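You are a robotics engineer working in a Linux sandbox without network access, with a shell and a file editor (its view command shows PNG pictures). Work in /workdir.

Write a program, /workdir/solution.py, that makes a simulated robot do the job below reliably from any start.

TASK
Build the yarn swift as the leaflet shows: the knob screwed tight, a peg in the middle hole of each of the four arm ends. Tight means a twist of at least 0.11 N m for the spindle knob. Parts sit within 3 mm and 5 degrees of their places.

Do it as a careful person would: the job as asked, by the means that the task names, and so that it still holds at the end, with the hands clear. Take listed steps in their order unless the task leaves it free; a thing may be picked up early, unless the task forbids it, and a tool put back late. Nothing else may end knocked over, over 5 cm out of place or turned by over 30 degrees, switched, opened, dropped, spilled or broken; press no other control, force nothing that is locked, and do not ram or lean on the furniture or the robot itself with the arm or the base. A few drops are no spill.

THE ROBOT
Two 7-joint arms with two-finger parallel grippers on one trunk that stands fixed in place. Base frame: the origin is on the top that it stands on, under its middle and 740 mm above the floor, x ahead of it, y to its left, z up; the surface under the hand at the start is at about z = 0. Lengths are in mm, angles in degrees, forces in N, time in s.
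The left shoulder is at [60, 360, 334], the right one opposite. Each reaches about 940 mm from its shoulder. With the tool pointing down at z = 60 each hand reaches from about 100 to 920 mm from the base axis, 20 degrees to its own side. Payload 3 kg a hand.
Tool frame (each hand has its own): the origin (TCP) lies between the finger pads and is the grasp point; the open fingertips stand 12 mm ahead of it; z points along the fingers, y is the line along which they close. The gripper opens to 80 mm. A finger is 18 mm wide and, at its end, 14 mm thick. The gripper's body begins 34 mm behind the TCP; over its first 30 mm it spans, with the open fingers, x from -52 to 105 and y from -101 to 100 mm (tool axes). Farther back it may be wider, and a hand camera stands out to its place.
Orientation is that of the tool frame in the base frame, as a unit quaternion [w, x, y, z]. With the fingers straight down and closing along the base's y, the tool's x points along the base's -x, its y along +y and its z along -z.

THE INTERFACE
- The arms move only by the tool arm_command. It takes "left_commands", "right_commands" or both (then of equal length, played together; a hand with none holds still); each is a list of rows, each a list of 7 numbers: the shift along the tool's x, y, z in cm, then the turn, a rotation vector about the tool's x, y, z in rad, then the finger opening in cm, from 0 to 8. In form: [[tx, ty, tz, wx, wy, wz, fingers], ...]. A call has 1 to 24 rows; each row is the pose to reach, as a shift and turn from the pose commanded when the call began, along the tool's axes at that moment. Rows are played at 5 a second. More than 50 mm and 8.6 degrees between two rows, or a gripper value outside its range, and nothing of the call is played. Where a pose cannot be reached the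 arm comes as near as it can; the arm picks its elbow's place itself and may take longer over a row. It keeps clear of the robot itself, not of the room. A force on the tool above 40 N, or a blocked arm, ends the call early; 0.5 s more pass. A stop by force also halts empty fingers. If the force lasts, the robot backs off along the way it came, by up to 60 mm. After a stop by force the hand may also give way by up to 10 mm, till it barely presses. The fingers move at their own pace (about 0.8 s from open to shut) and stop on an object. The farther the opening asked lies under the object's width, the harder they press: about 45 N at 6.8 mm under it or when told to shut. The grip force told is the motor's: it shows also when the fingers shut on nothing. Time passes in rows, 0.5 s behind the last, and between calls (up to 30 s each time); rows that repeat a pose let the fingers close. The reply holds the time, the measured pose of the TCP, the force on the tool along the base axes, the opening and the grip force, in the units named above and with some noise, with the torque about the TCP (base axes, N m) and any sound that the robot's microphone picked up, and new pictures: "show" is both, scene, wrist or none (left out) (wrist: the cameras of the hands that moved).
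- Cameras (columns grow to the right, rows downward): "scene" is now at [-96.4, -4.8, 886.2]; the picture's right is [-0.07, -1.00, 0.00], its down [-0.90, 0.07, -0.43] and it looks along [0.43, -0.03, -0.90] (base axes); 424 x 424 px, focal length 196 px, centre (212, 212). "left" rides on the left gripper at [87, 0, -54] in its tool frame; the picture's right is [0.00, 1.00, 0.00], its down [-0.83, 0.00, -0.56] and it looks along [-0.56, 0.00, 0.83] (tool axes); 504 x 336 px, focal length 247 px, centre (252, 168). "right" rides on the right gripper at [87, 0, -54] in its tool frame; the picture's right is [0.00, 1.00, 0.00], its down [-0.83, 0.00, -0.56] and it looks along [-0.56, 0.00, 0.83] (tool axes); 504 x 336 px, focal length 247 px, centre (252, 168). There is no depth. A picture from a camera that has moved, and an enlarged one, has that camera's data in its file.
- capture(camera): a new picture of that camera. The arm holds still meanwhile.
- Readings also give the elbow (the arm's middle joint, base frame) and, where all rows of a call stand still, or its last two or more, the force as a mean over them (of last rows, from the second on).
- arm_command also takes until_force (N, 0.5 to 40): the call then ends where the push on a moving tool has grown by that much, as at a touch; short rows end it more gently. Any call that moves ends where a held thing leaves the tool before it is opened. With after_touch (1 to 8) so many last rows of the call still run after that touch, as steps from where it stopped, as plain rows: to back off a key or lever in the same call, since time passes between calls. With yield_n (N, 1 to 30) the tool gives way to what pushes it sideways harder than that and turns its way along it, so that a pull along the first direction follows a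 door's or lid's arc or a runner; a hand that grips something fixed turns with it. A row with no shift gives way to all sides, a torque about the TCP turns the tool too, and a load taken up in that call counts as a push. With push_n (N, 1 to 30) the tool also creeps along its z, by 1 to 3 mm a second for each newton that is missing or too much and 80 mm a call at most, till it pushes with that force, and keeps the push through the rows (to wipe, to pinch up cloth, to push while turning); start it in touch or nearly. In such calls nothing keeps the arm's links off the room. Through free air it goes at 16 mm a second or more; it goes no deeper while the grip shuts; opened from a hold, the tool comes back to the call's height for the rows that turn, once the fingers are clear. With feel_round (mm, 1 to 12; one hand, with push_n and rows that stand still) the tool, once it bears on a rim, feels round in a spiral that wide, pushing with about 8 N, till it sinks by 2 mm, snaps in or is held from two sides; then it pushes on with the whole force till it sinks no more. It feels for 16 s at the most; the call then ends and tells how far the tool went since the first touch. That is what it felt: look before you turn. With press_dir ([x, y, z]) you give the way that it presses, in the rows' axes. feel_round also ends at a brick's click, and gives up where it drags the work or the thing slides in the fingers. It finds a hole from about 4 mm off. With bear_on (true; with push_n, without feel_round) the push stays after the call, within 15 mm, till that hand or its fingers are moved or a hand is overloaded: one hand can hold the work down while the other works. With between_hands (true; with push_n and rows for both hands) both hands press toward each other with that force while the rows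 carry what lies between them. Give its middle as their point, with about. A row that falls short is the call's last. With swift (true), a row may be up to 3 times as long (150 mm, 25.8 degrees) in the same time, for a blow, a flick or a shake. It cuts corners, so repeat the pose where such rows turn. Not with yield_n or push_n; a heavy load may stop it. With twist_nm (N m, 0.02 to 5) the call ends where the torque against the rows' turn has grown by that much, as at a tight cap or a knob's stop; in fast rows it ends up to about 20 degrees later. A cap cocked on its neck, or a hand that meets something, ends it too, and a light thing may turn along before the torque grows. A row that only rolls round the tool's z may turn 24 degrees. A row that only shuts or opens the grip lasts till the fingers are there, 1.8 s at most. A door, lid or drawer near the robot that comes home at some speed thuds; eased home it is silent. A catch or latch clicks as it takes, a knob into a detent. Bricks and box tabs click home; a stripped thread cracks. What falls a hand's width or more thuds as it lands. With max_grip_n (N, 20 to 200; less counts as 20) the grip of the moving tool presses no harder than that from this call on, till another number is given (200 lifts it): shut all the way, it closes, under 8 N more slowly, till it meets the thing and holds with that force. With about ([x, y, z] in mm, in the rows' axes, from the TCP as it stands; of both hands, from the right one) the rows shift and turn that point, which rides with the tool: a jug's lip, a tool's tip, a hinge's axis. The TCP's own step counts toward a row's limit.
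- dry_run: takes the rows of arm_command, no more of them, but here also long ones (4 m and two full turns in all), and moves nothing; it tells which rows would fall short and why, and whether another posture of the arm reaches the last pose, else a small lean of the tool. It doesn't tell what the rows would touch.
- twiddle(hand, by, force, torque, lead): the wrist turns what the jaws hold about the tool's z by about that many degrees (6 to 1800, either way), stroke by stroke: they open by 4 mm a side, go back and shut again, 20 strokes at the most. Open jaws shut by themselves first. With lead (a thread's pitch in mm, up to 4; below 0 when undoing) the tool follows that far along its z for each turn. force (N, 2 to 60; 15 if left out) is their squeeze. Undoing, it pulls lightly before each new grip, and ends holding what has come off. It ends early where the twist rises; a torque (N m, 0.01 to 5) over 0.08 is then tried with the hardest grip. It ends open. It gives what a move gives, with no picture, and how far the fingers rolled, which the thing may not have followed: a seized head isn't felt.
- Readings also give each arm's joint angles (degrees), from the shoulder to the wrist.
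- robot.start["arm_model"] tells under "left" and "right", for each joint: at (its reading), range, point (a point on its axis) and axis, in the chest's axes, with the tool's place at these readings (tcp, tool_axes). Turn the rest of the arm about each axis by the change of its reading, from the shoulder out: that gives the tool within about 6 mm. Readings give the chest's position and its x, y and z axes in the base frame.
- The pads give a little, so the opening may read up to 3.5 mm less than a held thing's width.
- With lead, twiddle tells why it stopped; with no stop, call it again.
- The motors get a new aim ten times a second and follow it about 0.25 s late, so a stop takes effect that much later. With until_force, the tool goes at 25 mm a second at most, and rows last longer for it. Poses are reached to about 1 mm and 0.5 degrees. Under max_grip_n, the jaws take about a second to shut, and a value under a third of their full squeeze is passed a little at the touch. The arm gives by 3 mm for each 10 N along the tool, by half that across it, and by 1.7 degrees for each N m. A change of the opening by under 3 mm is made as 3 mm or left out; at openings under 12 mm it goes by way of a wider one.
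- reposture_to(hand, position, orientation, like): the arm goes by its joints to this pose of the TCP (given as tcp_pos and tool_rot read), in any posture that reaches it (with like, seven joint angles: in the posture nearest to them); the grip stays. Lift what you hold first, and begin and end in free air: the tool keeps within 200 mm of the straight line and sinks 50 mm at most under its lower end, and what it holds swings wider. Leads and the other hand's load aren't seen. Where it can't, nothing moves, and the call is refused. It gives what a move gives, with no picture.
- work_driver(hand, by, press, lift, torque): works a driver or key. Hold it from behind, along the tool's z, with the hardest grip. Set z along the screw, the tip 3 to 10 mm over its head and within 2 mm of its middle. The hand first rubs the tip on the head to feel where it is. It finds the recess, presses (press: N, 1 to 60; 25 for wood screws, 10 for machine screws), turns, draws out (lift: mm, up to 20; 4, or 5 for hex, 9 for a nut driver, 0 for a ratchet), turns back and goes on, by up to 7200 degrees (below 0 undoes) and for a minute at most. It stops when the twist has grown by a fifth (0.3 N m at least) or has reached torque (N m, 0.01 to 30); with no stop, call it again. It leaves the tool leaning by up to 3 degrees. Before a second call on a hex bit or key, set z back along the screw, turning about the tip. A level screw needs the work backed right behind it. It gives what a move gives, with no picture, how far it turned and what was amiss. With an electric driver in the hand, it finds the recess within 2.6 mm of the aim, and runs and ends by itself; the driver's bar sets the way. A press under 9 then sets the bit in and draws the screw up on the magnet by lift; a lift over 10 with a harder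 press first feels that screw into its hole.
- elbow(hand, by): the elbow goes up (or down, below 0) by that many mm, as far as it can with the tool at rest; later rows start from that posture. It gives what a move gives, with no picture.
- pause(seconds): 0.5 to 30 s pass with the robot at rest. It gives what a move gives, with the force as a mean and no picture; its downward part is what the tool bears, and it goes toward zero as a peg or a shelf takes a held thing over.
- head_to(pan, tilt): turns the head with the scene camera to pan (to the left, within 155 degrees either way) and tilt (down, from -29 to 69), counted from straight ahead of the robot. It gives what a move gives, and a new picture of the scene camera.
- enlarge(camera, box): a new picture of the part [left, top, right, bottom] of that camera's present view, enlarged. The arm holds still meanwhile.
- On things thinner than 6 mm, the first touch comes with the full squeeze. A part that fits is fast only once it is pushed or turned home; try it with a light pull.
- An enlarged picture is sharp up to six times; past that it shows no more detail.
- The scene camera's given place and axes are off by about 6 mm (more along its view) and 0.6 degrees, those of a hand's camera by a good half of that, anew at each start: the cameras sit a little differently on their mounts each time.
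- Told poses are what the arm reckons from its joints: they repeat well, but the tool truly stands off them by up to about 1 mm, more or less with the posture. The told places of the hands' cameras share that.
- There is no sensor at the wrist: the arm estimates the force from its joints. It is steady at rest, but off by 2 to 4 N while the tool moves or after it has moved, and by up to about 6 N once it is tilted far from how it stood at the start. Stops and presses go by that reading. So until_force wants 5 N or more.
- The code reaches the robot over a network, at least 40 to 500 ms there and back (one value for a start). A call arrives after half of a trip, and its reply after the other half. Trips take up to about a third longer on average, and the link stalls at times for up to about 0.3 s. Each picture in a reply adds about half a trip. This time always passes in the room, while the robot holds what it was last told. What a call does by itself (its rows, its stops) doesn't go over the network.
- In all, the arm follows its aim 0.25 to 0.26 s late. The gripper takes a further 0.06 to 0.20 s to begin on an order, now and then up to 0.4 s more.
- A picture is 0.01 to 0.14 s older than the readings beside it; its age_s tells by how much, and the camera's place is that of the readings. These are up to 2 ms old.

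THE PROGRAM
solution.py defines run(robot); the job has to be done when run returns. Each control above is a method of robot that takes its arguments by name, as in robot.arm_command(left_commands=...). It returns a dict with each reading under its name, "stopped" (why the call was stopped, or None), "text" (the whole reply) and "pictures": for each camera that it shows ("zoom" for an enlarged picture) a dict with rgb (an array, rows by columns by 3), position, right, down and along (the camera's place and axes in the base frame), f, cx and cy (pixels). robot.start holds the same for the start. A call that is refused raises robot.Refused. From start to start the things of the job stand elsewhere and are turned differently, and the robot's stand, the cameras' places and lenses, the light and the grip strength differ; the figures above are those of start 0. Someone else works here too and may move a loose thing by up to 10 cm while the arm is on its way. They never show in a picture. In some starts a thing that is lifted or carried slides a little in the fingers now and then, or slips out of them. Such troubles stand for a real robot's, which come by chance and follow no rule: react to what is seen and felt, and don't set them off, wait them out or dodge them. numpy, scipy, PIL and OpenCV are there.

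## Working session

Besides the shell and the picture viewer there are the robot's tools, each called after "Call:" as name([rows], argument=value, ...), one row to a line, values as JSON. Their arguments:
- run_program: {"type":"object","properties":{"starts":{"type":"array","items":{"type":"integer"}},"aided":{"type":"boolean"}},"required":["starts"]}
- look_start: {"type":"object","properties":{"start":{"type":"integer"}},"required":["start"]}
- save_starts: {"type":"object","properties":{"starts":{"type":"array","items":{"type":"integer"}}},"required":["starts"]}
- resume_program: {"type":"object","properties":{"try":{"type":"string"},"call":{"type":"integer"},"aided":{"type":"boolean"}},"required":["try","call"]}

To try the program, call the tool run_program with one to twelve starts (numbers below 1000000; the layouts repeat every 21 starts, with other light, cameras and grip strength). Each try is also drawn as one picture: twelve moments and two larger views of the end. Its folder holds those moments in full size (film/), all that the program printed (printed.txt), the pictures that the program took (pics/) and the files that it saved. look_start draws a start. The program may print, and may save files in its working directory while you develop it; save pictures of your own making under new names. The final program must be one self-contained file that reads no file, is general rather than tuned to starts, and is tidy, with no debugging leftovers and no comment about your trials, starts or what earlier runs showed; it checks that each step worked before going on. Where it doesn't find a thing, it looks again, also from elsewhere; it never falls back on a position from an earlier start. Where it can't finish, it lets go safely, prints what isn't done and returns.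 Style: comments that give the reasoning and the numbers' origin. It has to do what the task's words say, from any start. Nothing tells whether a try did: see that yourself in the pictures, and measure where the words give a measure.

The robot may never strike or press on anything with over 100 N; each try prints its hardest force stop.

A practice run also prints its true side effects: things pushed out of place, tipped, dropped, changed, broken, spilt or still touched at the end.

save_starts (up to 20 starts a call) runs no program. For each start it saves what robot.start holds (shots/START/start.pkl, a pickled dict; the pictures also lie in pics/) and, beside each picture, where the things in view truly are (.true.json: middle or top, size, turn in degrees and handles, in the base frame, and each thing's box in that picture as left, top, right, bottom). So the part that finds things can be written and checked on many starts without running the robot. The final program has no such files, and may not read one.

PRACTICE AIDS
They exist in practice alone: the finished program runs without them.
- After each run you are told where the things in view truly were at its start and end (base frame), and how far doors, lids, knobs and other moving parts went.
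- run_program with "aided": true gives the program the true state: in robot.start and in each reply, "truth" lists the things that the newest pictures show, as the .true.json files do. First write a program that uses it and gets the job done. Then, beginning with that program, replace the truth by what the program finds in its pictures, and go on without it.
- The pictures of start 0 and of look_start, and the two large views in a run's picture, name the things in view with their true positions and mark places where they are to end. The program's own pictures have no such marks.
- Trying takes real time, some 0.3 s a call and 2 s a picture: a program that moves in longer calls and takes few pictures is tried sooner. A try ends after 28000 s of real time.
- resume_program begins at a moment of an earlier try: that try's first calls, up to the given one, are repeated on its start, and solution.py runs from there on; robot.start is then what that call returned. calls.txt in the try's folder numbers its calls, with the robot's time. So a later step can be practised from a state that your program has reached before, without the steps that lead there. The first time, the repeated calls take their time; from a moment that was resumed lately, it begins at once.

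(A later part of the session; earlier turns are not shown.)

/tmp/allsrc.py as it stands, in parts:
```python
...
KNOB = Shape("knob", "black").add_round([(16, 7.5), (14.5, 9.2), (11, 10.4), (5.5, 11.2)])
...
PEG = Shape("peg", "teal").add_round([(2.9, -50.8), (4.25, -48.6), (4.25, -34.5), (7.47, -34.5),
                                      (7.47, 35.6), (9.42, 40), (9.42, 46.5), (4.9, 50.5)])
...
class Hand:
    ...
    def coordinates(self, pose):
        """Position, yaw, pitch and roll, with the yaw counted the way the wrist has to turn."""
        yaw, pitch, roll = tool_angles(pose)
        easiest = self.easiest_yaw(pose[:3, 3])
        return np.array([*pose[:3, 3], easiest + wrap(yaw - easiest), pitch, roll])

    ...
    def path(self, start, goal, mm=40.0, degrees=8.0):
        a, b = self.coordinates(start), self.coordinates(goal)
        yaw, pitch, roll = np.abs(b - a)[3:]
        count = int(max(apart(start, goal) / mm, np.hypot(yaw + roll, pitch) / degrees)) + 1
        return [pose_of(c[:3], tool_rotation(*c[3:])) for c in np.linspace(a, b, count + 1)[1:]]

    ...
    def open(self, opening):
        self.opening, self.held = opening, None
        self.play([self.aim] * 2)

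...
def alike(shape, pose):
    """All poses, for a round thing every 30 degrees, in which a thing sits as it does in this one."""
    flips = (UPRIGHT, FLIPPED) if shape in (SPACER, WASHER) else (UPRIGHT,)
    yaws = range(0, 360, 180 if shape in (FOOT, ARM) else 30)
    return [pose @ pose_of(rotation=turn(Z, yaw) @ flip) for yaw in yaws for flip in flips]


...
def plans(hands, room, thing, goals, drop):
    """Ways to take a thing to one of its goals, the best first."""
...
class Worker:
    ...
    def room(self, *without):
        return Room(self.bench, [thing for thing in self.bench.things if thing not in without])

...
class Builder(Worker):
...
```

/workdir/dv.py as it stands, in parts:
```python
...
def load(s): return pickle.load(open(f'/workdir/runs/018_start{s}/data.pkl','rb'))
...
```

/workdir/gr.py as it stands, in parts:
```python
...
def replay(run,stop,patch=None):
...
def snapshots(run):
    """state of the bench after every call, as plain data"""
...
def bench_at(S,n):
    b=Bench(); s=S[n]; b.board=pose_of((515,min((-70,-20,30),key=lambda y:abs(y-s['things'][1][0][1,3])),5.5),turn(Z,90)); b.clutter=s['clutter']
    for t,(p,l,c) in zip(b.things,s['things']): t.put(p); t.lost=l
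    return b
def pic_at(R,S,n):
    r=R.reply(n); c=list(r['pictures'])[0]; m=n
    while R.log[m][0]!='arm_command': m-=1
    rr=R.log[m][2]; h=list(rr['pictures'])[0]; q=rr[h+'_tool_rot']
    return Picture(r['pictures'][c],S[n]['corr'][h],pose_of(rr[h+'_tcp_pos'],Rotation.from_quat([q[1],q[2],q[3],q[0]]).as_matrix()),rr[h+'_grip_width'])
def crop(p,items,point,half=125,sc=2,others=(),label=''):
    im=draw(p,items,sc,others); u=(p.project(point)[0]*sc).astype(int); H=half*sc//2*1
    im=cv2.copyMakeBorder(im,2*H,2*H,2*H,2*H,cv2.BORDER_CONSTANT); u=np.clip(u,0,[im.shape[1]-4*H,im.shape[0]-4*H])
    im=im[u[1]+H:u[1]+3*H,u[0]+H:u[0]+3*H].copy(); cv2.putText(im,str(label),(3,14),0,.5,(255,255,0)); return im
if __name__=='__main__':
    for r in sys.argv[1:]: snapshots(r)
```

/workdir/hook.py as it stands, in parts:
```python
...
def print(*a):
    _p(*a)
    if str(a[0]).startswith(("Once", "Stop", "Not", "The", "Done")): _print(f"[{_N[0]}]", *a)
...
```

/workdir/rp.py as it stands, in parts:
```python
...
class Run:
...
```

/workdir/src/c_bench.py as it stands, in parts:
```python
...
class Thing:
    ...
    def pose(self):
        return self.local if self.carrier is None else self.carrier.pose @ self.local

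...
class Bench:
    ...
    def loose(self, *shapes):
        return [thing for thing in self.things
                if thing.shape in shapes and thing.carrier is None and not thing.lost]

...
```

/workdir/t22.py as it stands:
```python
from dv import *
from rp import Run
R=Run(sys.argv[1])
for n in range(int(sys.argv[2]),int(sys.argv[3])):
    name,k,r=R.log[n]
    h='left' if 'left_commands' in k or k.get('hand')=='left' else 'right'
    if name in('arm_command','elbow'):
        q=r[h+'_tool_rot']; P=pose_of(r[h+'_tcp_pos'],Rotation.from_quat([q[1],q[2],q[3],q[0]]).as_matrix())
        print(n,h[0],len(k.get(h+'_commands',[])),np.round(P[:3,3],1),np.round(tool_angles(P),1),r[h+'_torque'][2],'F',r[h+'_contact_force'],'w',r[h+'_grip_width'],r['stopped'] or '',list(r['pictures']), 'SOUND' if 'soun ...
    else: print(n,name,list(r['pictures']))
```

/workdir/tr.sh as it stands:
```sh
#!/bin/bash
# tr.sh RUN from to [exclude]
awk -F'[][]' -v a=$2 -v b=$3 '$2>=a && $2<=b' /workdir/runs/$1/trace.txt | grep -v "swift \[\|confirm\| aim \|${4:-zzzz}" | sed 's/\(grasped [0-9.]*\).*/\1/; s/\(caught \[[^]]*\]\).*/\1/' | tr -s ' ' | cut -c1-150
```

```bash
cd /workdir && cat src/a_geom.py
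```

```text
"""Build the yarn swift that the leaflet shows.

The leaflet's order: foot with spindle, cross foot, spacer, washer, arm (notch up), arm (notch
down), washer, knob, four pegs in the middle holes; the arms stand at 45 degrees to the feet.

Every part has a small solid model. Its outline is fitted to the pictures: first to the head's
view of the bench, then from close by before a grip, and once more in the fingers before it is
put on. Grips and paths are chosen against a height map of what is on the bench.
Lengths are in mm, angles in degrees, poses are 4 x 4 matrices in the base frame.
"""
import collections
import contextlib
import functools
import itertools

import cv2
import numpy as np
from scipy import ndimage
from scipy.spatial.transform import Rotation

X, Y, Z = np.eye(3)


class Trouble(Exception):
    """A step failed in a way that a fresh look and another attempt may mend."""


# ---------------------------------------------------------------------------------------------
# Poses
# ---------------------------------------------------------------------------------------------

def turn(axis, degrees):
    return cv2.Rodrigues(np.radians(degrees) * np.asarray(axis, float))[0]


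UPRIGHT, FLIPPED, SIDEWAYS = np.eye(3), turn(X, 180), turn(X, 90)
CROSSWISE = turn(Z, 90) @ FLIPPED      # the upper bar of a joint, against the lower one


def pose_of(position=(0, 0, 0), rotation=np.eye(3)):
    pose = np.eye(4)
    pose[:3, :3], pose[:3, 3] = rotation, position
    return pose


def inverse(pose):
    return pose_of(-pose[:3, :3].T @ pose[:3, 3], pose[:3, :3].T)


def carry(pose, points):
    return np.asarray(points, float) @ pose[:3, :3].T + pose[:3, 3]


def shifted(pose, shift):
    return pose_of(pose[:3, 3] + shift, pose[:3, :3])


def swung(pose, point, degrees):
    """The pose turned about the vertical through a point."""
    spin = turn(Z, degrees)
    return pose_of(point + spin @ (pose[:3, 3] - point), spin @ pose[:3, :3])


def unit(vectors):
    return vectors / np.maximum(np.linalg.norm(vectors, axis=-1, keepdims=True), 1e-9)


def wrap(degrees, period=360):
    return (degrees + period / 2) % period - period / 2


def heading(vector):
    return np.degrees(np.arctan2(vector[1], vector[0]))


def angle_between(a, b):
    return np.degrees(np.arccos(np.clip(unit(a) @ unit(b), -1, 1)))


def rotation_onto(a, b):
    """The least rotation that lays direction a along direction b."""
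    return turn(unit(np.cross(a, b)), angle_between(a, b))


def apart(a, b):
    """Distance between two poses."""
    return np.linalg.norm(a[:3, 3] - b[:3, 3])


def tool_rotation(yaw, pitch=0.0, roll=0.0):
    """Fingers down. At yaw 0 they close along y and the camera is on the robot's side; pitch
    leans the hand away from the camera's side, and at 34 the camera looks straight down."""
    return turn(Z, yaw) @ np.diag([-1.0, 1.0, -1.0]) @ turn(Y, pitch) @ turn(X, roll)


def tool_angles(pose):
    """Yaw, pitch and roll of a tool pose, as tool_rotation takes them."""
    upright = pose[:3, :3] @ np.diag([-1.0, 1.0, -1.0])
    yaw, pitch, roll = Rotation.from_matrix(upright).as_euler("ZYX", degrees=True)
    return np.array([yaw, pitch, -roll])


def steps(low, high, spacing):
    """Middles of equal steps, at most spacing long, from low to high."""
    count = max(1, int(np.ceil(abs(high - low) / spacing)))
    return low + (high - low) * (np.arange(count) + 0.5) / count


# ---------------------------------------------------------------------------------------------
# Solid models
# ---------------------------------------------------------------------------------------------

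class Shape:
    """A rigid thing: convex solids (what it hides), edge samples (its outline in a picture) and
    skin samples (its colour in a picture and the room that it takes)."""

    def __init__(self, name, colour=None):
        self.name, self.colour = name, colour
        self.solids = []                   # rows of outward normal and offset
        self.edges = np.zeros((0, 15))     # point, tangent, both faces' normals, sharp, trust, length
        self.skin = np.zeros((0, 6))       # point, normal

    def add_edges(self, points, tangents, near, far, length, sharp=True):
        columns = [np.broadcast_to(v, points.shape) for v in (points, tangents, near, far)]
        rows = np.hstack(columns + [np.tile([float(sharp), 1.0, length], (len(points), 1))])
        self.edges = np.vstack([self.edges, rows])

    def add_line(self, a, b, near, far, sharp=True):
        length = np.linalg.norm(b - a)
        along = steps(0, length, np.clip(length / 12, 2.0, 6.0))
        self.add_edges(a + np.outer(along, unit(b - a)), unit(b - a), near, far,
                       length / len(along), sharp)

    def add_skin(self, points, normals):
        rows = np.hstack([points, np.broadcast_to(normals, points.shape)])
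        self.skin = np.vstack([self.skin, rows])

    def add_box(self, low, high, spacing=4.0):
        low, high = np.array(low, float), np.array(high, float)
        self.solids.append(np.column_stack([np.vstack([np.eye(3), -np.eye(3)]), [*high, *-low]]))
        ticks = [np.linspace(a, b, int(np.ceil((b - a) / spacing)) + 1) for a, b in zip(low, high)]
        for axis, (sign, end) in itertools.product(range(3), ((-1, low), (1, high))):
            face = ticks[:axis] + [end[axis:axis + 1]] + ticks[axis + 1:]
            self.add_skin(np.stack(np.meshgrid(*face), -1).reshape(-1, 3), sign * np.eye(3)[axis])
        return self

    def add_prism(self, profile, width):
        """The edges of a profile (x, z; counter-clockwise) that is drawn out along y."""
        corners = np.array([(x, 0, z) for x, z in profile], float)
        following = np.roll(corners, -1, axis=0)
        normals = unit(np.cross(following - corners, Y)) * -1
        side = Y * width / 2
        for i, (a, b) in enumerate(zip(corners, following)):
            self.add_line(a - side, a + side, normals[i - 1], normals[i])
            for sign in (-1, 1):
                self.add_line(a + sign * side, b + sign * side, normals[i], sign * Y)
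        return self

    def add_hole(self, x, z, radius, normal):
        out = circle(16)
        self.add_edges([x, 0, z] + radius * out, np.cross(Z, out), normal, normal, radius / 2)
        return self

    def add_round(self, profile, sides=40):
        """A profile (radius, z; from the bottom up) turned about z, with so many sides."""
        corners, flats = circle(sides), circle(sides, 0.5)
        inset = np.cos(np.pi / sides)
        rings = [(0.0, profile[0][1])] + list(profile) + [(0.0, profile[-1][1])]
        below = None
        for (r0, z0), (r1, z1) in zip(rings, rings[1:]):
            normals = unit(flats * (z1 - z0) + Z * (r0 - r1))
            if below is not None:
                for part in steps(0, 1, sides / 40):
                    rim = r0 * (corners + part * (np.roll(corners, -1, axis=0) - corners)) + Z * z0
                    keep = slice(None, None, 2 if r0 < 6 else 1)
                    self.add_edges(rim[keep], np.cross(Z, flats)[keep], below[keep], normals[keep],
                                   2 * np.pi * r0 * keep.step / 40)
            below = normals
            for part in steps(0, 1, 4 / np.hypot(r1 - r0, z1 - z0)):
                radius = r0 + part * (r1 - r0)
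                out = circle(int(1.6 * radius) + 3)
                self.add_skin(radius * out + Z * (z0 + part * (z1 - z0)),
                              unit(out * (z1 - z0) + Z * (r0 - r1)))
            if z1 > z0:
                offsets = normals[:, 2] * z0 + np.hypot(*normals[0, :2]) * r0 * inset
                self.solids.append(np.vstack([np.column_stack([normals, offsets])[::sides // 20 or 1],
                                              [[0, 0, 1, z1], [0, 0, -1, -z0]]]))
                for i, corner in enumerate(corners):
                    self.add_line(r0 * corner + Z * z0, r1 * corner + Z * z1,
                                  normals[i - 1], normals[i], sharp=False)
        return self

    def depth_inside(self, points):
        """How deep points (in this shape's frame) lie in it; negative outside."""
        return np.max([np.min(planes[:, 3] - points @ planes[:, :3].T, axis=1)
                       for planes in self.solids], axis=0)

    def hides(self, points, eye, margin):
        """Which points (in this shape's frame) lie behind it, if it is grown by margin."""
        hidden = np.zeros(len(points), bool)
        for planes in self.solids:
            outside = points @ planes[:, :3].T - planes[:, 3] - margin
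            rate = (eye - points) @ planes[:, :3].T
            crossing = -outside / np.where(np.abs(rate) < 1e-9, 1e-9, rate)
            enters = np.where(rate < -1e-9, crossing, 0).max(axis=1)
            leaves = np.where(rate < -1e-9, 1, crossing).min(axis=1)
            hidden |= np.maximum(enters, 0) < np.minimum(leaves, 1)
        return hidden


def circle(count, phase=0.0):
    angles = 2 * np.pi * (np.arange(count) + phase) / count
    return np.column_stack([np.cos(angles), np.sin(angles), np.zeros(count)])


def notched_bar(name, colour, length, width, height, notch):
    """A bar along x with its half-lap notch on top; the origin is its middle."""
    l, w, h, n = length / 2, width / 2, height / 2, notch / 2
    bar = Shape(name, colour)
    bar.add_box((-l, -w, -h), (-n, w, h)).add_box((n, -w, -h), (l, w, h))
    bar.add_box((-n - 1, -w, -h), (n + 1, w, 0))
    bar.add_prism([(-l, -h), (l, -h), (l, h), (n, h), (n, 0), (-n, 0), (-n, h), (-l, h)], width)
    # The notch's corners are rounded off, so that they show up to a millimetre off.
    bar.edges[np.abs(np.abs(bar.edges[:, 0]) - n) < 0.01, 13] = 0.15
    # The long edges say nothing about where along its length the bar lies.
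    bar.edges[(np.abs(bar.edges[:, 3]) > 0.99) & (np.abs(bar.edges[:, 1]) > w - 0.01), 14] *= 0.3
    return bar


def crossed(lower, upper):
    """Two bars in their half-lap joint, as one thing."""
    def turned(rows, vectors):
        head = rows[:, :3 * vectors].reshape(-1, 3) @ CROSSWISE.T
        return np.hstack([head.reshape(len(rows), -1), rows[:, 3 * vectors:]])

    both = Shape(lower.name, lower.colour)
    both.edges = np.vstack([lower.edges, turned(upper.edges, 4)])
    both.skin = np.vstack([lower.skin, turned(upper.skin, 2)])
    both.solids = lower.solids + [turned(planes, 1) for planes in upper.solids]
    return both


def block(name, colour, length, width, height, spacing):
    l, w, h = length / 2, width / 2, height / 2
    box = Shape(name, colour).add_box((-l, -w, -h), (l, w, h), spacing)
    return box.add_prism([(-l, -h), (l, -h), (l, h), (-l, h)], width)


# The kit's sizes, measured in close pictures and between the fingers.
BASE = notched_bar("foot with spindle", "brown", 260, 34, 22, 35)
BASE.add_round([(4, 0), (4, 99), (3, 100)])
FOOT = notched_bar("cross foot", "brown", 260, 34, 22, 35)
FOOT.add_hole(0, 0, 4.5, Z).add_hole(0, -11, 4.5, -Z)
ARM = notched_bar("arm", "wood", 400, 28, 18, 29)
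ARM.add_hole(0, 0, 4.5, Z).add_hole(0, -9, 4.5, -Z)
for _x, _up in itertools.product((-185, -155, -125, 125, 155, 185), (-1, 1)):
    ARM.add_hole(_x, 9 * _up, 4.8, _up * Z)
BOTH_FEET, BOTH_ARMS = crossed(BASE, FOOT), crossed(ARM, ARM)
SPACER = Shape("spacer", "brown").add_round([(15.85, -20), (15.85, 20)])
SPACER.add_hole(0, 20, 4.4, Z).add_hole(0, -20, 4.4, -Z)
WASHER = Shape("washer", "white").add_round([(19, -4), (19, 4)])
WASHER.edges[:, 12] = 0      # white on white, its rims show only against the background
WASHER.add_hole(0, 4, 4.4, Z).add_hole(0, -4, 4.4, -Z)
KNOB = Shape("knob", "black").add_round([(16, 7.5), (14.5, 9.2), (11, 10.4), (5.5, 11.2)])
KNOB.edges[:, 12] = 0      # its dome is smooth
KNOB.add_round([(17, -4), (17, 7.5)], sides=10)
KNOB.add_round([(9, -10.5), (9, -4)]).add_hole(0, -10.5, 4, -Z)
PEG = Shape("peg", "teal").add_round([(2.9, -50.8), (4.25, -48.6), (4.25, -34.5), (7.47, -34.5),
                                      (7.47, 35.6), (9.42, 40), (9.42, 46.5), (4.9, 50.5)])
PEG.edges[np.abs(PEG.edges[:, 2]) > 35, 12] = 0      # its ends are smoothly rounded
BOARD = block("board", "plain", 880, 300, 11, spacing=20)
RACK = block("peg rack", "wood", 226, 30, 20, spacing=4)
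LEAFLET = block("leaflet", "plain", 420, 3, 304, spacing=6)      # the panel of its stand
BOARD_TOP, TENON = 11.0, 16.0      # the tenon is the thin end of a peg

# How a thing can lie: its rotation, the height of its middle over the ground, and after how much
# of a turn about the vertical it looks the same (0: always). The usual way comes first.
RESTS = {
    RACK: [(UPRIGHT, 10, 180)],
    LEAFLET: [(turn(X, 29.5), 133, 360)],
    BASE: [(UPRIGHT, 11, 180)],
    FOOT: [(FLIPPED, 11, 180), (UPRIGHT, 11, 180), (SIDEWAYS, 17, 360)],
    ARM: [(UPRIGHT, 9, 180), (FLIPPED, 9, 180), (SIDEWAYS, 14, 360)],
    SPACER: [(UPRIGHT, 20, 0), (SIDEWAYS, 16, 180)],
    WASHER: [(UPRIGHT, 4, 0)],
    KNOB: [(UPRIGHT, 10.5, 36), (SIDEWAYS, 16.2, 360), (FLIPPED, 10.5, 36)],
    PEG: [(UPRIGHT, 54.5, 0), (SIDEWAYS, 8.5, 360)],      # upright, it stands in the rack
}


LENS, CAMERA_LEAN = np.array([87.0, 0.0, -54.0]), 34.0      # the hand camera, in the tool frame


def finger_boxes(opening):
    """Corners of the boxes that hold the two fingers, in the tool frame."""
    for sign in (-1, 1):
        for x, near, far, back, front in ((9, 0, 14, -6, 12), (10, 4, 21, -20, -6),
                                          (11, 8, 28, -34, -20)):
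            low, high = sorted((sign * (opening / 2 + near), sign * (opening / 2 + far)))
            yield (-x, low, back), (x, high, front)


@functools.cache
def hand_points(opening):
    """Points on the hand in its tool frame, from the data sheet and the head's pictures of it."""
    hand = Shape("hand")
    for low, high in finger_boxes(opening):
        hand.add_box(low, high, spacing=5)
    hand.add_box((-18, -103, -44), (18, 103, -34), spacing=6)      # palm
    hand.add_box((-27, -103, -56), (27, 103, -44), spacing=7)
    hand.add_box((-33, -103, -112), (33, 103, -56), spacing=10)
    hand.add_box((-55, -16, -88), (-29, 16, -45), spacing=7)       # plug housing
    hand.add_box((29, -15, -106), (76, 15, -70), spacing=8)        # camera stalk
    hand.add_box((-55, -55, -260), (55, 55, -112), spacing=25)     # wrist
    camera = Shape("camera").add_box((-16, -15, -30), (16, 15, 0), spacing=6)
    lens = pose_of(LENS, turn(Y, -CAMERA_LEAN))
    return np.unique(np.vstack([hand.skin[:, :3], carry(lens, camera.skin[:, :3])]), axis=0)
```

```bash
cd /workdir && ./tr.sh 033_start2 385 760 "home" | head -90
```

```text
[385] survey lost: []
[392] Once more: the knob is not where it was.
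[400] Once more: the knob is not where it was.
[405] seek knob None
[411] survey lost: []
[417] Once more: the knob is not where it was.
[425] examine knob [587.9 72.1 27.9] yaw -132.6 tilt 88.4 moved [-6.9 -7.4 0.7] lost []
[440] swung to 95.2
[447] Once more: the knob is not where it was.
[462] swung to 45.0
[466] seek knob None
[472] survey lost: []
[478] Once more: the knob is not where it was.
[483] seek knob None
[489] survey lost: []
[495] Once more: the knob is not where it was.
[503] examine knob [444.7 170.9 29.3] yaw -74.4 tilt 121.3 moved [ 7.8 -8.6 2.1] lost []
[516] swung to 65.1
[523] examine knob [444.7 171. 29. ] yaw -73.8 tilt 121.3 moved [-0. 0.1 -0.3] lost []
[523] Once more: the knob is hemmed in.
[537] swung to 45.0
[544] examine knob [444.6 171.1 29.1] yaw -73.6 tilt 121.3 moved [-0.1 0.1 0.1] lost []
[545] plan left cost 34.3 open 45 pick [450.2 171.8 37.2 6.7 18.7 0.5] place [580.8 239. 31.1 104. 48.5 -18.3]
[553] grasped 33.0
[557] in hand [0. 0. 0.] [0. 0. 0.] s 0.37
[563] put down knob [580.2 229.9 28.8] yaw -0.1 tilt 89.6
[563] Once more: there is no way to take the knob as it lies.
[572] examine knob [576.3 232.3 27.7] yaw -1.5 tilt 89.5 moved [-4. 2.4 -1.2] lost []
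[573] plan left cost 15.3 open 45 pick [576.3 235.7 31.8 -90.8 -2.4 12.1] place [576.6 230. 31.4 0.5 -2. 12. ]
[585] grasped 31.8
[589] in hand [-1.2 -1.3 0.1] [ 0. 0.1 -0.7] s 0.74
[594] put down knob [579.9 230.3 28. ] yaw 90.0 tilt 90.1
[594] Once more: there is no way to take the knob as it lies.
[602] examine knob [579.2 236.1 28. ] yaw 89.8 tilt 90.1 moved [-0.7 5.8 0. ] lost []
[603] plan left cost 32.5 open 45 pick [ 587.3 236.1 34.2 -188.3 -33.3 -14.4] place [ 511.7 -23.5 134.2 -131.7 56. 0. ]
[614] grasped 31.8
[618] in hand [ 1.5 2. -0.5] [0.5 0.8 0. ] s 0.83
[649] Once more: the knob does not go on.
[654] put down knob [560.6 179.6 28.1] yaw 179.8 tilt 89.9
[662] examine knob [558.5 176.6 27.3] yaw -179.9 tilt 89.5 moved [-2.1 -3. -0.8] lost []
[663] plan left cost 17.5 open 45 pick [558.4 184.8 34.3 -97.6 -32.7 -14.4] place [ 511.2 -24.6 134.2 -131.5 56. 0. ]
[673] grasped 32.0
[677] in hand [ 1.9 1.6 -1.7] [ 0.1 -0.6 0.1] s 0.84
[710] Once more: the knob does not go on.
[710] Stopped: a step has failed twelve times.
[716] put down knob [ 570. -220.7 28.1] yaw -90.1 tilt 90.0
[719] Not done: the knob is not on the spindle; the knob is not tight; an arm end has no peg; an arm end has no peg; an arm end has no peg; an arm end
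```

View /workdir/runs/033_start2/film.png

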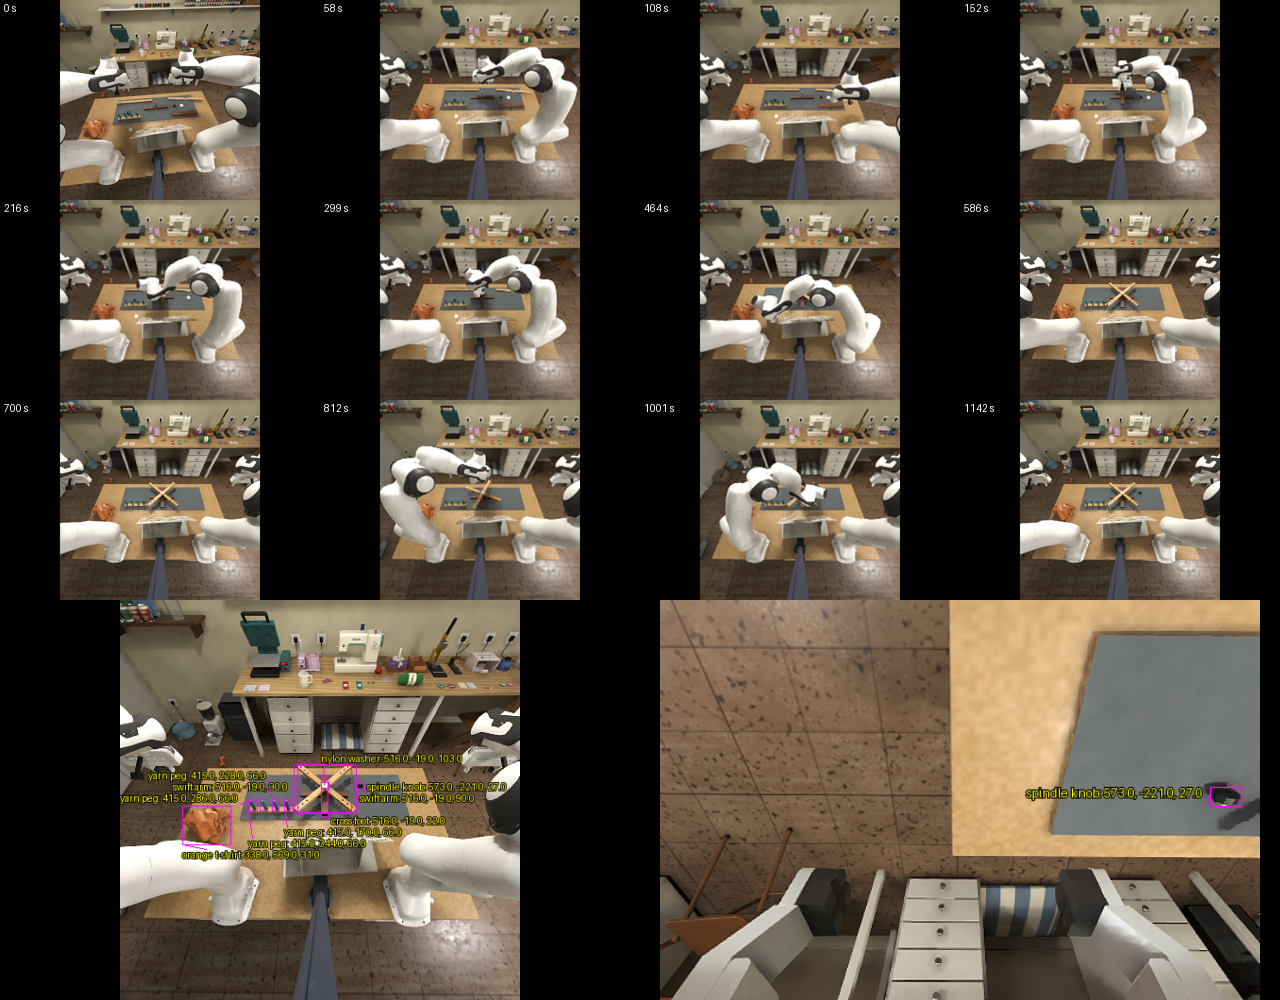

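```bash
cd /workdir && python3 t22.py 033_start2 617 650 | cut -c1-120; cat dv.py | head -40; cat > t54.py <<'P'
from gr import *
run='033_start2'; R=Run(run); S=snapshots(run)
ims=[]
for n in (425,503,557,572,589,602,613,618,662,672,677):
    m=n
    while not R.log[m][2]['pictures']: m-=1
    p=pic_at(R,S,m); b=bench_at(S,m if m in S else n)
    k=[t for t in b.things if t.shape is KNOB][0]
    ims.append(crop(p,[tuple(k)],k.position,half=70,sc=2,label=m))
ims.append(ims[-1]*0)
im=np.vstack([np.hstack(ims[i:i+4]) for i in (0,4,8)])
cv2.imwrite('/tmp/o.png',im[...,::-1])
P
python3 t54.py
```

```text
617 l 1 [487.2 -53.  155.6] [-132.1   55.9    0.4] -0.1 F [1.0, -0.6, 4.2] w 31.8  [] 
618 l 1 [487.2 -52.5 155.1] [-131.9   55.8    0.2] -0.08 F [1.4, -0.2, 4.4] w 31.8  ['left'] 
619 enlarge ['zoom']
620 l 2 [510.5 -22.7 142.2] [-130.8   55.1   -1.1] -0.18 F [-1.3, -0.5, 2.3] w 31.8  [] 
621 l 1 [510.3 -22.9 143.2] [-131.    55.1   -1. ] -0.19 F [-0.8, -0.3, 2.4] w 31.8  [] 
622 l 2 [510.2 -22.6 139.8] [-131.    55.1   -1. ] -0.17 F [-1.5, -1.2, 1.7] w 31.8  [] 
623 l 3 [510.4 -22.8 136.9] [-131.    55.1   -1. ] -0.04 F [-1.2, -2.6, 2.6] w 31.8  [] 
624 l 2 [510.4 -22.5 135. ] [-131.4   55.3   -0.4] -0.13 F [-2.5, -1.8, 6.3] w 31.8  [] 
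625 l 2 [510.5 -22.8 135. ] [-131.4   55.3   -0.4] -0.15 F [-3.6, 0.2, 11.2] w 31.8  [] 
626 l 13 [510.5 -23.3 135.2] [-131.4   55.3   -0.4] -0.22 F [-2.9, -1.3, 5.4] w 31.8  [] 
627 l 2 [510.5 -23.3 135.2] [-131.4   55.3   -0.4] -0.23 F [-3.6, 0.1, 10.5] w 31.8  [] 
628 l 13 [510.2 -23.2 135.2] [-131.3   55.3   -0.6] -0.25 F [-2.2, -1.7, 5.1] w 31.8  [] 
629 l 2 [510.5 -23.2 135.2] [-131.4   55.2   -0.3] -0.24 F [-3.2, -0.2, 9.9] w 31.8  [] 
630 l 13 [510.1 -23.3 135.3] [-131.1   55.3   -0.7] -0.15 F [-0.6, -0.5, 3.8] w 31.8  [] 
631 l 2 [510.5 -23.3 135.2] [-131.2   55.3   -0.5] -0.2 F [-1.5, 1.3, 11.4] w 31.8  [] 
632 l 13 [510.5 -23.2 135.3] [-131.2   55.1   -0.6] -0.05 F [-0.5, -1.6, 2.5] w 31.8  [] 
633 l 2 [510.7 -23.3 135.2] [-131.3   55.1   -0.5] -0.09 F [-1.5, 0.4, 10.4] w 31.8  [] 
634 l 13 [510.4 -23.3 135.3] [-131.1   55.2   -0.8] -0.23 F [-1.6, -0.9, 7.1] w 31.8  [] 
635 l 2 [510.3 -23.3 135.3] [-131.    55.2   -0.7] -0.23 F [-1.5, 0.2, 11.9] w 31.8  [] 
636 l 13 [510.5 -23.9 135.4] [-130.9   55.2   -1. ] -0.22 F [0.2, -1.1, 4.2] w 31.8  [] 
637 l 2 [510.5 -23.8 135.4] [-130.9   55.2   -1. ] -0.23 F [0.4, -2.0, 10.9] w 31.8  [] 
638 l 13 [510.6 -22.8 135.3] [-130.8   55.3   -1. ] -0.19 F [0.7, -0.4, 4.7] w 31.8  [] 
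639 l 2 [511.1 -23.1 135.2] [-131.    55.1   -0.7] -0.23 F [-1.3, 3.8, 12.8] w 31.8  [] 
640 l 13 [510.7 -23.1 135.3] [-130.8   55.2   -0.9] -0.18 F [-0.6, 0.6, 8.0] w 31.8  [] 
641 l 2 [510.9 -23.2 135.3] [-130.9   55.1   -0.9] -0.27 F [-2.4, 0.2, 13.2] w 31.8  [] 
642 l 13 [510.3 -23.3 135.4] [-130.6   55.2   -1.3] -0.23 F [1.0, -1.7, 3.1] w 31.8  [] 
643 l 2 [510.8 -23.3 135.2] [-130.8   55.2   -0.9] -0.24 F [-0.6, 0.4, 10.7] w 31.8  [] 
644 l 13 [510.1 -23.5 135.2] [-130.6   55.2   -1.3] -0.25 F [1.8, -1.5, 7.4] w 31.8  [] 
645 l 2 [510.6 -23.5 135.1] [-130.8   55.1   -1.1] -0.23 F [0.6, -0.1, 12.7] w 31.8  [] 
646 l 13 [510.2 -23.5 135.1] [-130.7   55.2   -1.3] -0.24 F [1.4, -1.3, 7.7] w 31.8  [] 
647 l 2 [510.6 -23.5 135.1] [-130.8   55.1   -1.1] -0.27 F [0.0, 0.2, 13.0] w 31.8  [] 
648 l 13 [510.5 -23.5 135.1] [-130.8   55.1   -1.1] -0.31 F [-0.2, -1.5, 8.8] w 31.8  [] 
649 l 2 [510.6 -23.5 135.1] [-130.9   55.1   -0.9] -0.31 F [-1.2, 0.0, 13.9] w 31.8  [] 
import pickle,sys,time,os
import numpy as np
src=''.join(open('/workdir/src/'+f).read() for f in sorted(os.listdir('/workdir/src')) if f.endswith('.py'))
open('/tmp/allsrc.py','w').write(src)
exec(compile(src,'/tmp/allsrc.py','exec'))
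from PIL import Image
np.set_printoptions(precision=2,suppress=True,linewidth=200)
def load(s): return pickle.load(open(f'/workdir/runs/018_start{s}/data.pkl','rb'))
def toolpose(d):
    q=d['rot']; return pose_of(d['tcp'],Rotation.from_quat([q[1],q[2],q[3],q[0]]).as_matrix())
def handpic(d,corr=np.eye(4)): return Picture(d['pic'],corr,toolpose(d),d['g'])
def draw(p,items,sc=2,others=()):
    im=cv2.resize(np.clip(p.rgb,0,255).astype(np.uint8),None,fx=sc,fy=sc,interpolation=cv2.INTER_CUBIC)
    for k,(shape,pose) in enumerate(items):
        pts,n,b,_,_=p.outline(shape,pose,others); m=p.shows(pts); pts,b=pts[m],b[m]
        for u,bb in zip(p.project(pts)[0],b):
            cv2.circle(im,tuple(int(round(v)) for v in ((u+.5)*sc-.5)*16),12,(0,255,0) if bb else (255,0,255),-1,cv2.LINE_AA,4)
    return im
def sheet(ims,cols,out='/tmp/a.png'):
    h=max(i.shape[0] for i in ims); w=max(i.shape[1] for i in ims)
    M=np.zeros((h*((len(ims)+cols-1)//cols),w*cols,3),np.uint8)
    for k,i in enumerate(ims): M[k//cols*h:k//cols*h+i.shape[0],k%cols*w:k%cols*w+i.shape[1]]=i
    Image.fromarray(M).save(out)
def desc(p): return f"{p[:3,3]} yaw {heading(p[:3,0]):.2f} tilt {angle_between(p[:3,2],Z):.2f}"
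Y0={1:-70,8:30,26:-20,27:-20,49:-20,23:-20}
SH={'cross foot':FOOT,'swift arm':ARM,'nylon washer':WASHER,'swift spacer':SPACER,'spindle knob':KNOB,'yarn peg':PEG,'swift foot with spindle':BASE,'grey project board':BOARD}
def tpose(t):
    c=np.array(t['centre'],float); S=SH[t['name']]
    if S is BASE: c[2]=22
    if S is BOARD: c[2]=5.5
    if S is PEG: c[2]=65.5
    if S is KNOB: c[2]-=0.5
    up=(t['tilt']>90)
    return pose_of(c,turn(Z,t['yaw'])@turn(X,180 if up else 0))
import json
def truths(s):
    L=json.load(open(f'/workdir/shots/{s%21}/pics/000_scene.true.json'))['things']
    return [(SH[t['name']],tpose(t)) for t in L if t['name'] in SH]
def stitched(D,cast=(0,0)):
    ts=[d['pic'] for d in D if d['lab']=='tile']; f=min(t['f'] for t in ts)
```

View /tmp/o.png

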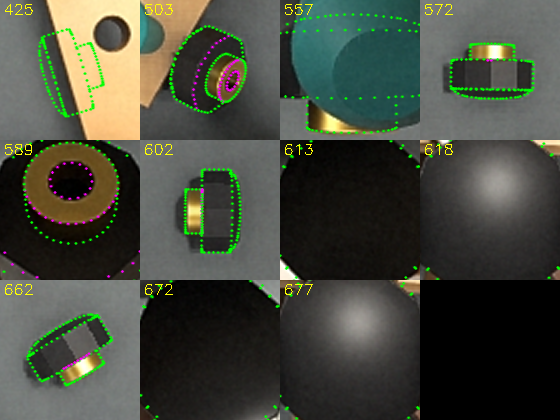

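```bash
cd /workdir && cat > st.py <<'P'
"""plain-data state of a Builder after a call of a run, and a Builder of the present source made from it"""
from gr import *
STATE='''
def _dump(b):
    seats=b.stack+b.holes; T=b.bench.things
    def ref(c): return None if c is None else ('t',T.index(c)) if c in T else ('s',seats.index(c)) if c in seats else ('h',b.hands.index(c))
    return dict(things=[(t.local,t.lost,ref(t.carrier),t.source) for t in T],seats=[(s.local,ref(s.given)) for s in seats],
        bench={k:getattr(b.bench,k) for k in('board','clutter')},
        hands=[({k:getattr(h,k) for k in('correction','parked','aim','opening','shoulder')},ref(h.held)) for h in b.hands],
        own={k:getattr(b,k) for k in('head_correction','swift_height','home','screwed','tight')})
def _restore(b,d):
    seats=b.stack+b.holes; T=b.bench.things
    def obj(r): return None if r is None else {'t':T,'s':seats,'h':b.hands}[r[0]][r[1]]
    for t,(l,lost,c,src) in zip(T,d['things']): t.local,t.lost,t.carrier,t.source=l,lost,obj(c),src
    for s,(l,g) in zip(seats,d['seats']): s.local,s.given=l,obj(g)
    vars(b.bench).update(d['bench']); vars(b).update(d['own'])
    for h,(v,held) in zip(b.hands,d['hands']): vars(h).update(v); h.held=obj(held)
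'''
exec(STATE)
def state(run,n):
    f=f'/workdir/runs/{run}/state{n}.pkl'
    if not os.path.exists(f):
        R,ns,b=replay(run,n); pickle.dump(_dump(b),open(f,'wb'))
    return pickle.load(open(f,'rb'))
def builder(run,n):
    R=Run(run)
    class Rb: start=R.log[0][2]; Refused=RuntimeError
    b=Builder(Rb()); _restore(b,state(run,n)); return b
if __name__=='__main__':
    state(sys.argv[1],int(sys.argv[2]))
P
sed -n 1,140p src/c_bench.py; (python3 st.py 033_start0 800 & python3 st.py 033_start4 921; wait) 2>&1 | tail
```

```text
# ---------------------------------------------------------------------------------------------
# What is on the bench
# ---------------------------------------------------------------------------------------------

BENCH_X, BENCH_Y = (130, 750), (-720, 720)      # as much of the table as the hands can work on
KIT = [LEAFLET, BASE, FOOT, ARM, ARM, PEG, PEG, PEG, PEG, RACK, SPACER, WASHER, WASHER, KNOB]
FIXTURES = (LEAFLET, RACK)


class Thing:
    """A thing and where it was last seen. One that is held or mounted rides with its carrier."""

    def __init__(self, shape):
        self.shape, self.source = shape, None      # where a hand has last taken it from
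        self.forget()

    def __iter__(self):
        return iter((self.shape, self.pose))

    @property
    def pose(self):
        return self.local if self.carrier is None else self.carrier.pose @ self.local

    @property
    def position(self):
        return self.pose[:3, 3]

    def put(self, pose, carrier=None):
        self.local = pose if carrier is None else inverse(carrier.pose) @ pose
        self.carrier, self.lost = carrier, False

    def forget(self):
        self.local, self.carrier, self.lost = pose_of(-1000 * Z), None, True


class Bench:
    """The things as they were last seen."""

    def __init__(self):
        self.board = None
        self.things = [Thing(shape) for shape in KIT]
        self.base = self.things[KIT.index(BASE)]
        self.clutter = np.zeros((0, 3))      # the top of whatever else lies there
        self.mirages = []                    # sightings that a close look has not borne out

    def loose(self, *shapes):
        return [thing for thing in self.things
                if thing.shape in shapes and thing.carrier is None and not thing.lost]

    def lost(self):
        return [thing for thing in self.things if thing.lost]

    def besides(self, *these):
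        return [thing for thing in self.things if thing not in these and not thing.lost]

    def on_board(self, points, margin=0.0):
        """Which points are over the board, by at least margin from its edge."""
        if self.board is None:
            return np.zeros(len(points), bool)
        corner = BOARD.skin[:, :2].max(axis=0) - margin
        return np.all(np.abs(carry(inverse(self.board), points)[:, :2]) < corner, axis=1)

    def ground(self, points):
        return BOARD_TOP * self.on_board(points)

    def places(self, spacing, around=None, within=0.0):
        """Points on the ground: all over the bench, or within some mm of a point."""
        points = grid(np.arange(*BENCH_X, spacing), np.arange(*BENCH_Y, spacing), [0.0])
        if around is not None:
            points = points[np.hypot(*(points - around)[:, :2].T) < within]
        return points + np.outer(self.ground(points), Z)

    def ledges(self, spacing):
        """Points on top of the bars and the rack, where a small thing may have landed."""
        points = [np.zeros((0, 3))]
        for shape, pose in self.besides():
            if shape in (BASE, FOOT, ARM, RACK):
                length, width, height = -shape.skin[:, :3].min(axis=0)
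                middles = carry(pose, grid(span(length, spacing), span(width, spacing), [0]))
                points.append(middles + height * Z)
        return np.vstack(points)

    def find_board(self, picture):
        """The board is the grey oblong on the table. Its edges alone would mislead, since the bars
        lie along them."""
        cell, found = 3.0, []
        size = tuple(int(length / cell) | 1 for length in 2 * BOARD.skin[:, 1::-1].max(axis=0))
        for yaw in 90 + span(12, 0.75):
            spots = grid(span(720, cell), span(240, cell), [BOARD_TOP]) @ turn(Z, yaw).T + 500 * X
            cells = picture.cells(picture.project(spots)[0])
            grey = (picture.likeness("plain")[cells] * picture.open[cells]).reshape(len(span(720, cell)), -1)
            share = cv2.blur(grey, size, borderType=cv2.BORDER_CONSTANT).ravel()
            found.append((share.max(), pose_of(spots[share.argmax()] * [1, 1, 0.5], turn(Z, yaw))))
        share, pose = max(found, key=first)
        if share < 0.5:
            raise Trouble("the board is not to be seen")
        self.board = pose

    def refit_board(self, pictures, shift, yaw):
        pictures = [picture for picture in pictures if picture.share(BOARD, self.board, self.besides()) > 0.1]
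        if pictures:
            self.board = refine(pictures, BOARD, self.board, deviations((shift, shift, 0), (0, 0, yaw)),
                                self.besides(), reaches=(8, 5, 3, 2))

    def levelled(self, pictures, shape, pose, others):
        """A thing that seems within 3 mm and 3 degrees of lying flat on the ground does lie so."""
        floor = self.ground(pose[None, :3, 3])[0]
        for rotation, height, _ in RESTS[shape]:
            up = pose[:3, :3] @ rotation[2]
            if angle_between(up, Z) < 3 and abs(pose[2, 3] - floor - height) < 3:
                flat = pose_of([*pose[:2, 3], floor + height], rotation_onto(up, Z) @ pose[:3, :3])
                return refine(pictures, shape, flat, SLIDING, others, reaches=(4, 3, 2))
        return pose

    def lie(self, pictures, shape, pose, others, within, height):
        """Fit a thing near a pose. A bar's outline is much the same on any of its faces, so each
        is tried; an arm's holes also match one hole off, and a fallen peg or knob end for end."""
        poses = [home_in(pictures, shape, pose, within, max(1.5, within / 6), others,
                         0 if is_round(shape, pose) else 1, height)]
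        if shape in (PEG, KNOB) and abs(pose[2, 2]) < 0.5:
            poses.append(home_in(pictures, shape, swung(poses[0], poses[0][:3, 3], 180), 18, 2, others, 1, height))
        if shape is ARM:
            poses += [home_in(pictures, shape, shifted(poses[0], off * poses[0][:3, 0]), 3, 1.5,
                              others, 0.5, height) for off in (-60, -30, 30, 60)]
        if shape is KNOB and abs(pose[2, 2]) > 0.5:
            poses.append(home_in(pictures, shape, poses[0] @ pose_of(rotation=FLIPPED), 6, 1.5, others, 1, height))
        if shape in (FOOT, ARM):
            best = likeliest(pictures, shape, poses, others)
            middle, yaw = best[:3, 3], heading(best[:3, 0])
            floor = middle[2] - np.abs(best[2, 1:3]) @ shape.skin[:, 1:3].max(axis=0)
            for rotation, over, period in RESTS[shape]:
                for extra in range(0, period, 180):
                    guess = pose_of([*middle[:2], floor + over], turn(Z, yaw + extra) @ rotation)
                    poses.append(home_in(pictures, shape, guess, 4, 1.5, others, 0.5, height))
        return likeliest(pictures, shape, poses, others)

    def lean(self, pictures, shape, pose, others):
        """Fit a thing that may be propped up on the board's edge or on another thing."""
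```

```bash
cd /workdir && sed -n 255,330p src/c_bench.py; python3 - <<'P'
from st import *
b=builder('033_start0',800)
print(b.robot.start['arm_model']['left'])
peg=b.bench.loose(PEG)[0]; seat=[h for h in b.holes if h.part is None][0]
for p in plans(b.hands,b.room(peg),peg,alike(*seat),1):
    print(p.hand.side,round(p.cost,1),p.hand.coordinates(peg.pose@p.grip),p.hand.coordinates(p.place))
P
grep -ln "def ik\|def fk" *.py
```

```text
    def note_clutter(self, picture):
        """Cloth of a strong colour lies beside the kit. It is taken as a heap up to 75 mm high."""
        vivid = cv2.morphologyEx(np.uint8(picture.likeness("vivid", 2.0) > 0.5), cv2.MORPH_OPEN,
                                 np.ones((9, 9), np.uint8))
        inside = cv2.distanceTransform(vivid, cv2.DIST_L2, 3)
        pixels = np.argwhere(vivid[::2, ::2])[:, ::-1] * 2
        points = picture.back_project(pixels, 15.0)
        points[:, 2] = np.minimum(75, 20 + 2 * inside[pixels[:, 1], pixels[:, 0]])
        self.clutter = points[~self.on_board(points, -10) & (points[:, 0] < BENCH_X[1])]


def is_free(shape, pose, others):
    """Two things can't be in one place."""
    core = carry(pose, 0.8 * shape.skin[::3, :3] - 3 * shape.skin[::3, 3:])
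    return all(np.mean(other.depth_inside(carry(inverse(where), core)) > -1) <= 0.3
               for other, where in others)


def is_plain(picture, shape, pose, others):
    """A few edges that peep out behind another thing may well be that thing's own."""
    return is_free(shape, pose, others) and picture.share(shape, pose, others) > 0.4


def is_round(shape, pose):
    """Whether a thing looks the same however it is turned about the vertical."""
    return shape in (SPACER, WASHER, PEG) and abs(pose[2, 2]) > 0.9


class Room:
    """A height map of the bench with some of its things, to keep the hand clear of them."""

    CELL, CORNER, SIZE = 2.0, np.array([-100, -900]), (550, 900)

    def __init__(self, bench, things):
        points = np.vstack([bench.clutter] + [carry(pose, shape.skin[:, :3]) for shape, pose in things])
        self.top = np.full(self.SIZE, -100, np.float32)
        np.maximum.at(self.top, self.cells(points), points[:, 2])
        # Fingertips may come within a millimetre of the ground, but stay 3 mm off the board's edge.
        middles = grid(*map(np.arange, self.SIZE), [0]) * self.CELL + [*self.CORNER, 0]
        self.floor = (1 + BOARD_TOP * bench.on_board(middles, -3)).reshape(self.SIZE)
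        self.levels = {}

    def cells(self, points):
        cells = np.rint((points[..., :2] - self.CORNER) / self.CELL).astype(int)
        return tuple(np.moveaxis(np.clip(cells, 0, np.subtract(self.SIZE, 1)), -1, 0))

    def cover(self, point, radius):
        """Take a disc round a point as occupied, up to that point's height."""
        row, column = map(int, self.cells(point))
        disc = cv2.circle(self.top.copy(), (column, row), int(radius / self.CELL), float(point[2]), -1)
        self.top, self.levels = np.maximum(self.top, disc), {}

    def lift(self, points, margin):
        """By how much points would have to rise to clear everything by a margin."""
        if margin not in self.levels:
            size = 2 * int(np.ceil(margin / self.CELL)) + 1
            disc = cv2.getStructuringElement(cv2.MORPH_ELLIPSE, (size, size))
            self.levels[margin] = np.maximum(cv2.dilate(self.top, disc) + margin, self.floor)
        return np.max(self.levels[margin][self.cells(points)] - points[:, 2])

    def over_floor(self, points):
        return np.min(points[:, 2] - self.floor[self.cells(points)])

    def crowding(self, points):
        """A cost for how close points come to things: nothing at 16 mm, endless under 2 mm."""
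        cost = 0.0
        for margin, more in ((16, 1.0), (10, 2.0), (6, 6.0), (4, 10.0), (2, np.inf)):
            if self.lift(points, margin) <= 0.01:
                break
            cost += more
        return cost

    def gaps(self):
        """For each cell, how far it is from the nearest thing."""
        return self.CELL * ndimage.distance_transform_edt(self.top < 0)
{'at': [7.34, -11.22, 6.5, 133.14, 1.48, 57.99, 12.95], 'range': [[-164.0, 164.0], [-99.0, 99.0], [-164.0, 164.0], [6.0, 174.0], [-164.0, 164.0], [-33.0, 179.0], [-209.0, 119.0]], 'point': [[60.0, 360.0, 0.0], [60.0, 360.0, 0.0], [-1.0, 367.9, 310.0], [77.6, 348.3, 325.9], [437.1, 263.6, 192.5], [437.1, 263.6, 192.5], [522.9, 243.9, 85.6]], 'axis': [[0.0, 0.0, -1.0], [0.1277, 0.9918, 0.0], [0.193, -0.0249, -0.9809], [0.237, 0.9713, 0.022], [-0.8267, 0.1897, 0.5297], [0.2237, 0.9747, 0.0001], [-0.0005, 0.0, 1.0]], 'slides': [False, False, False, False, False, False, False], 'tcp': [523.0, 243.9, -14.4], 'tool_axes': [[-1.0, -0.0005, -0.0005], [-0.0005, 1.0, 0.0], [0.0005, 0.0, -1.0]]}
left 18.5 [502.11 249.31  26.98  90.59  34.    -0.  ] [ 395.01   71.02  162.17 -154.65  -56.     -0.  ]
left 19.0 [502.11 249.85  26.94  90.59  42.    -0.  ] [ 394.97   71.01  162.72 -154.65  -48.     -0.  ]
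left 33.7 [502.11 250.11  26.61  90.59  50.    -0.  ] [ 394.67   70.87  162.98 -154.65  -40.     -0.  ]
```

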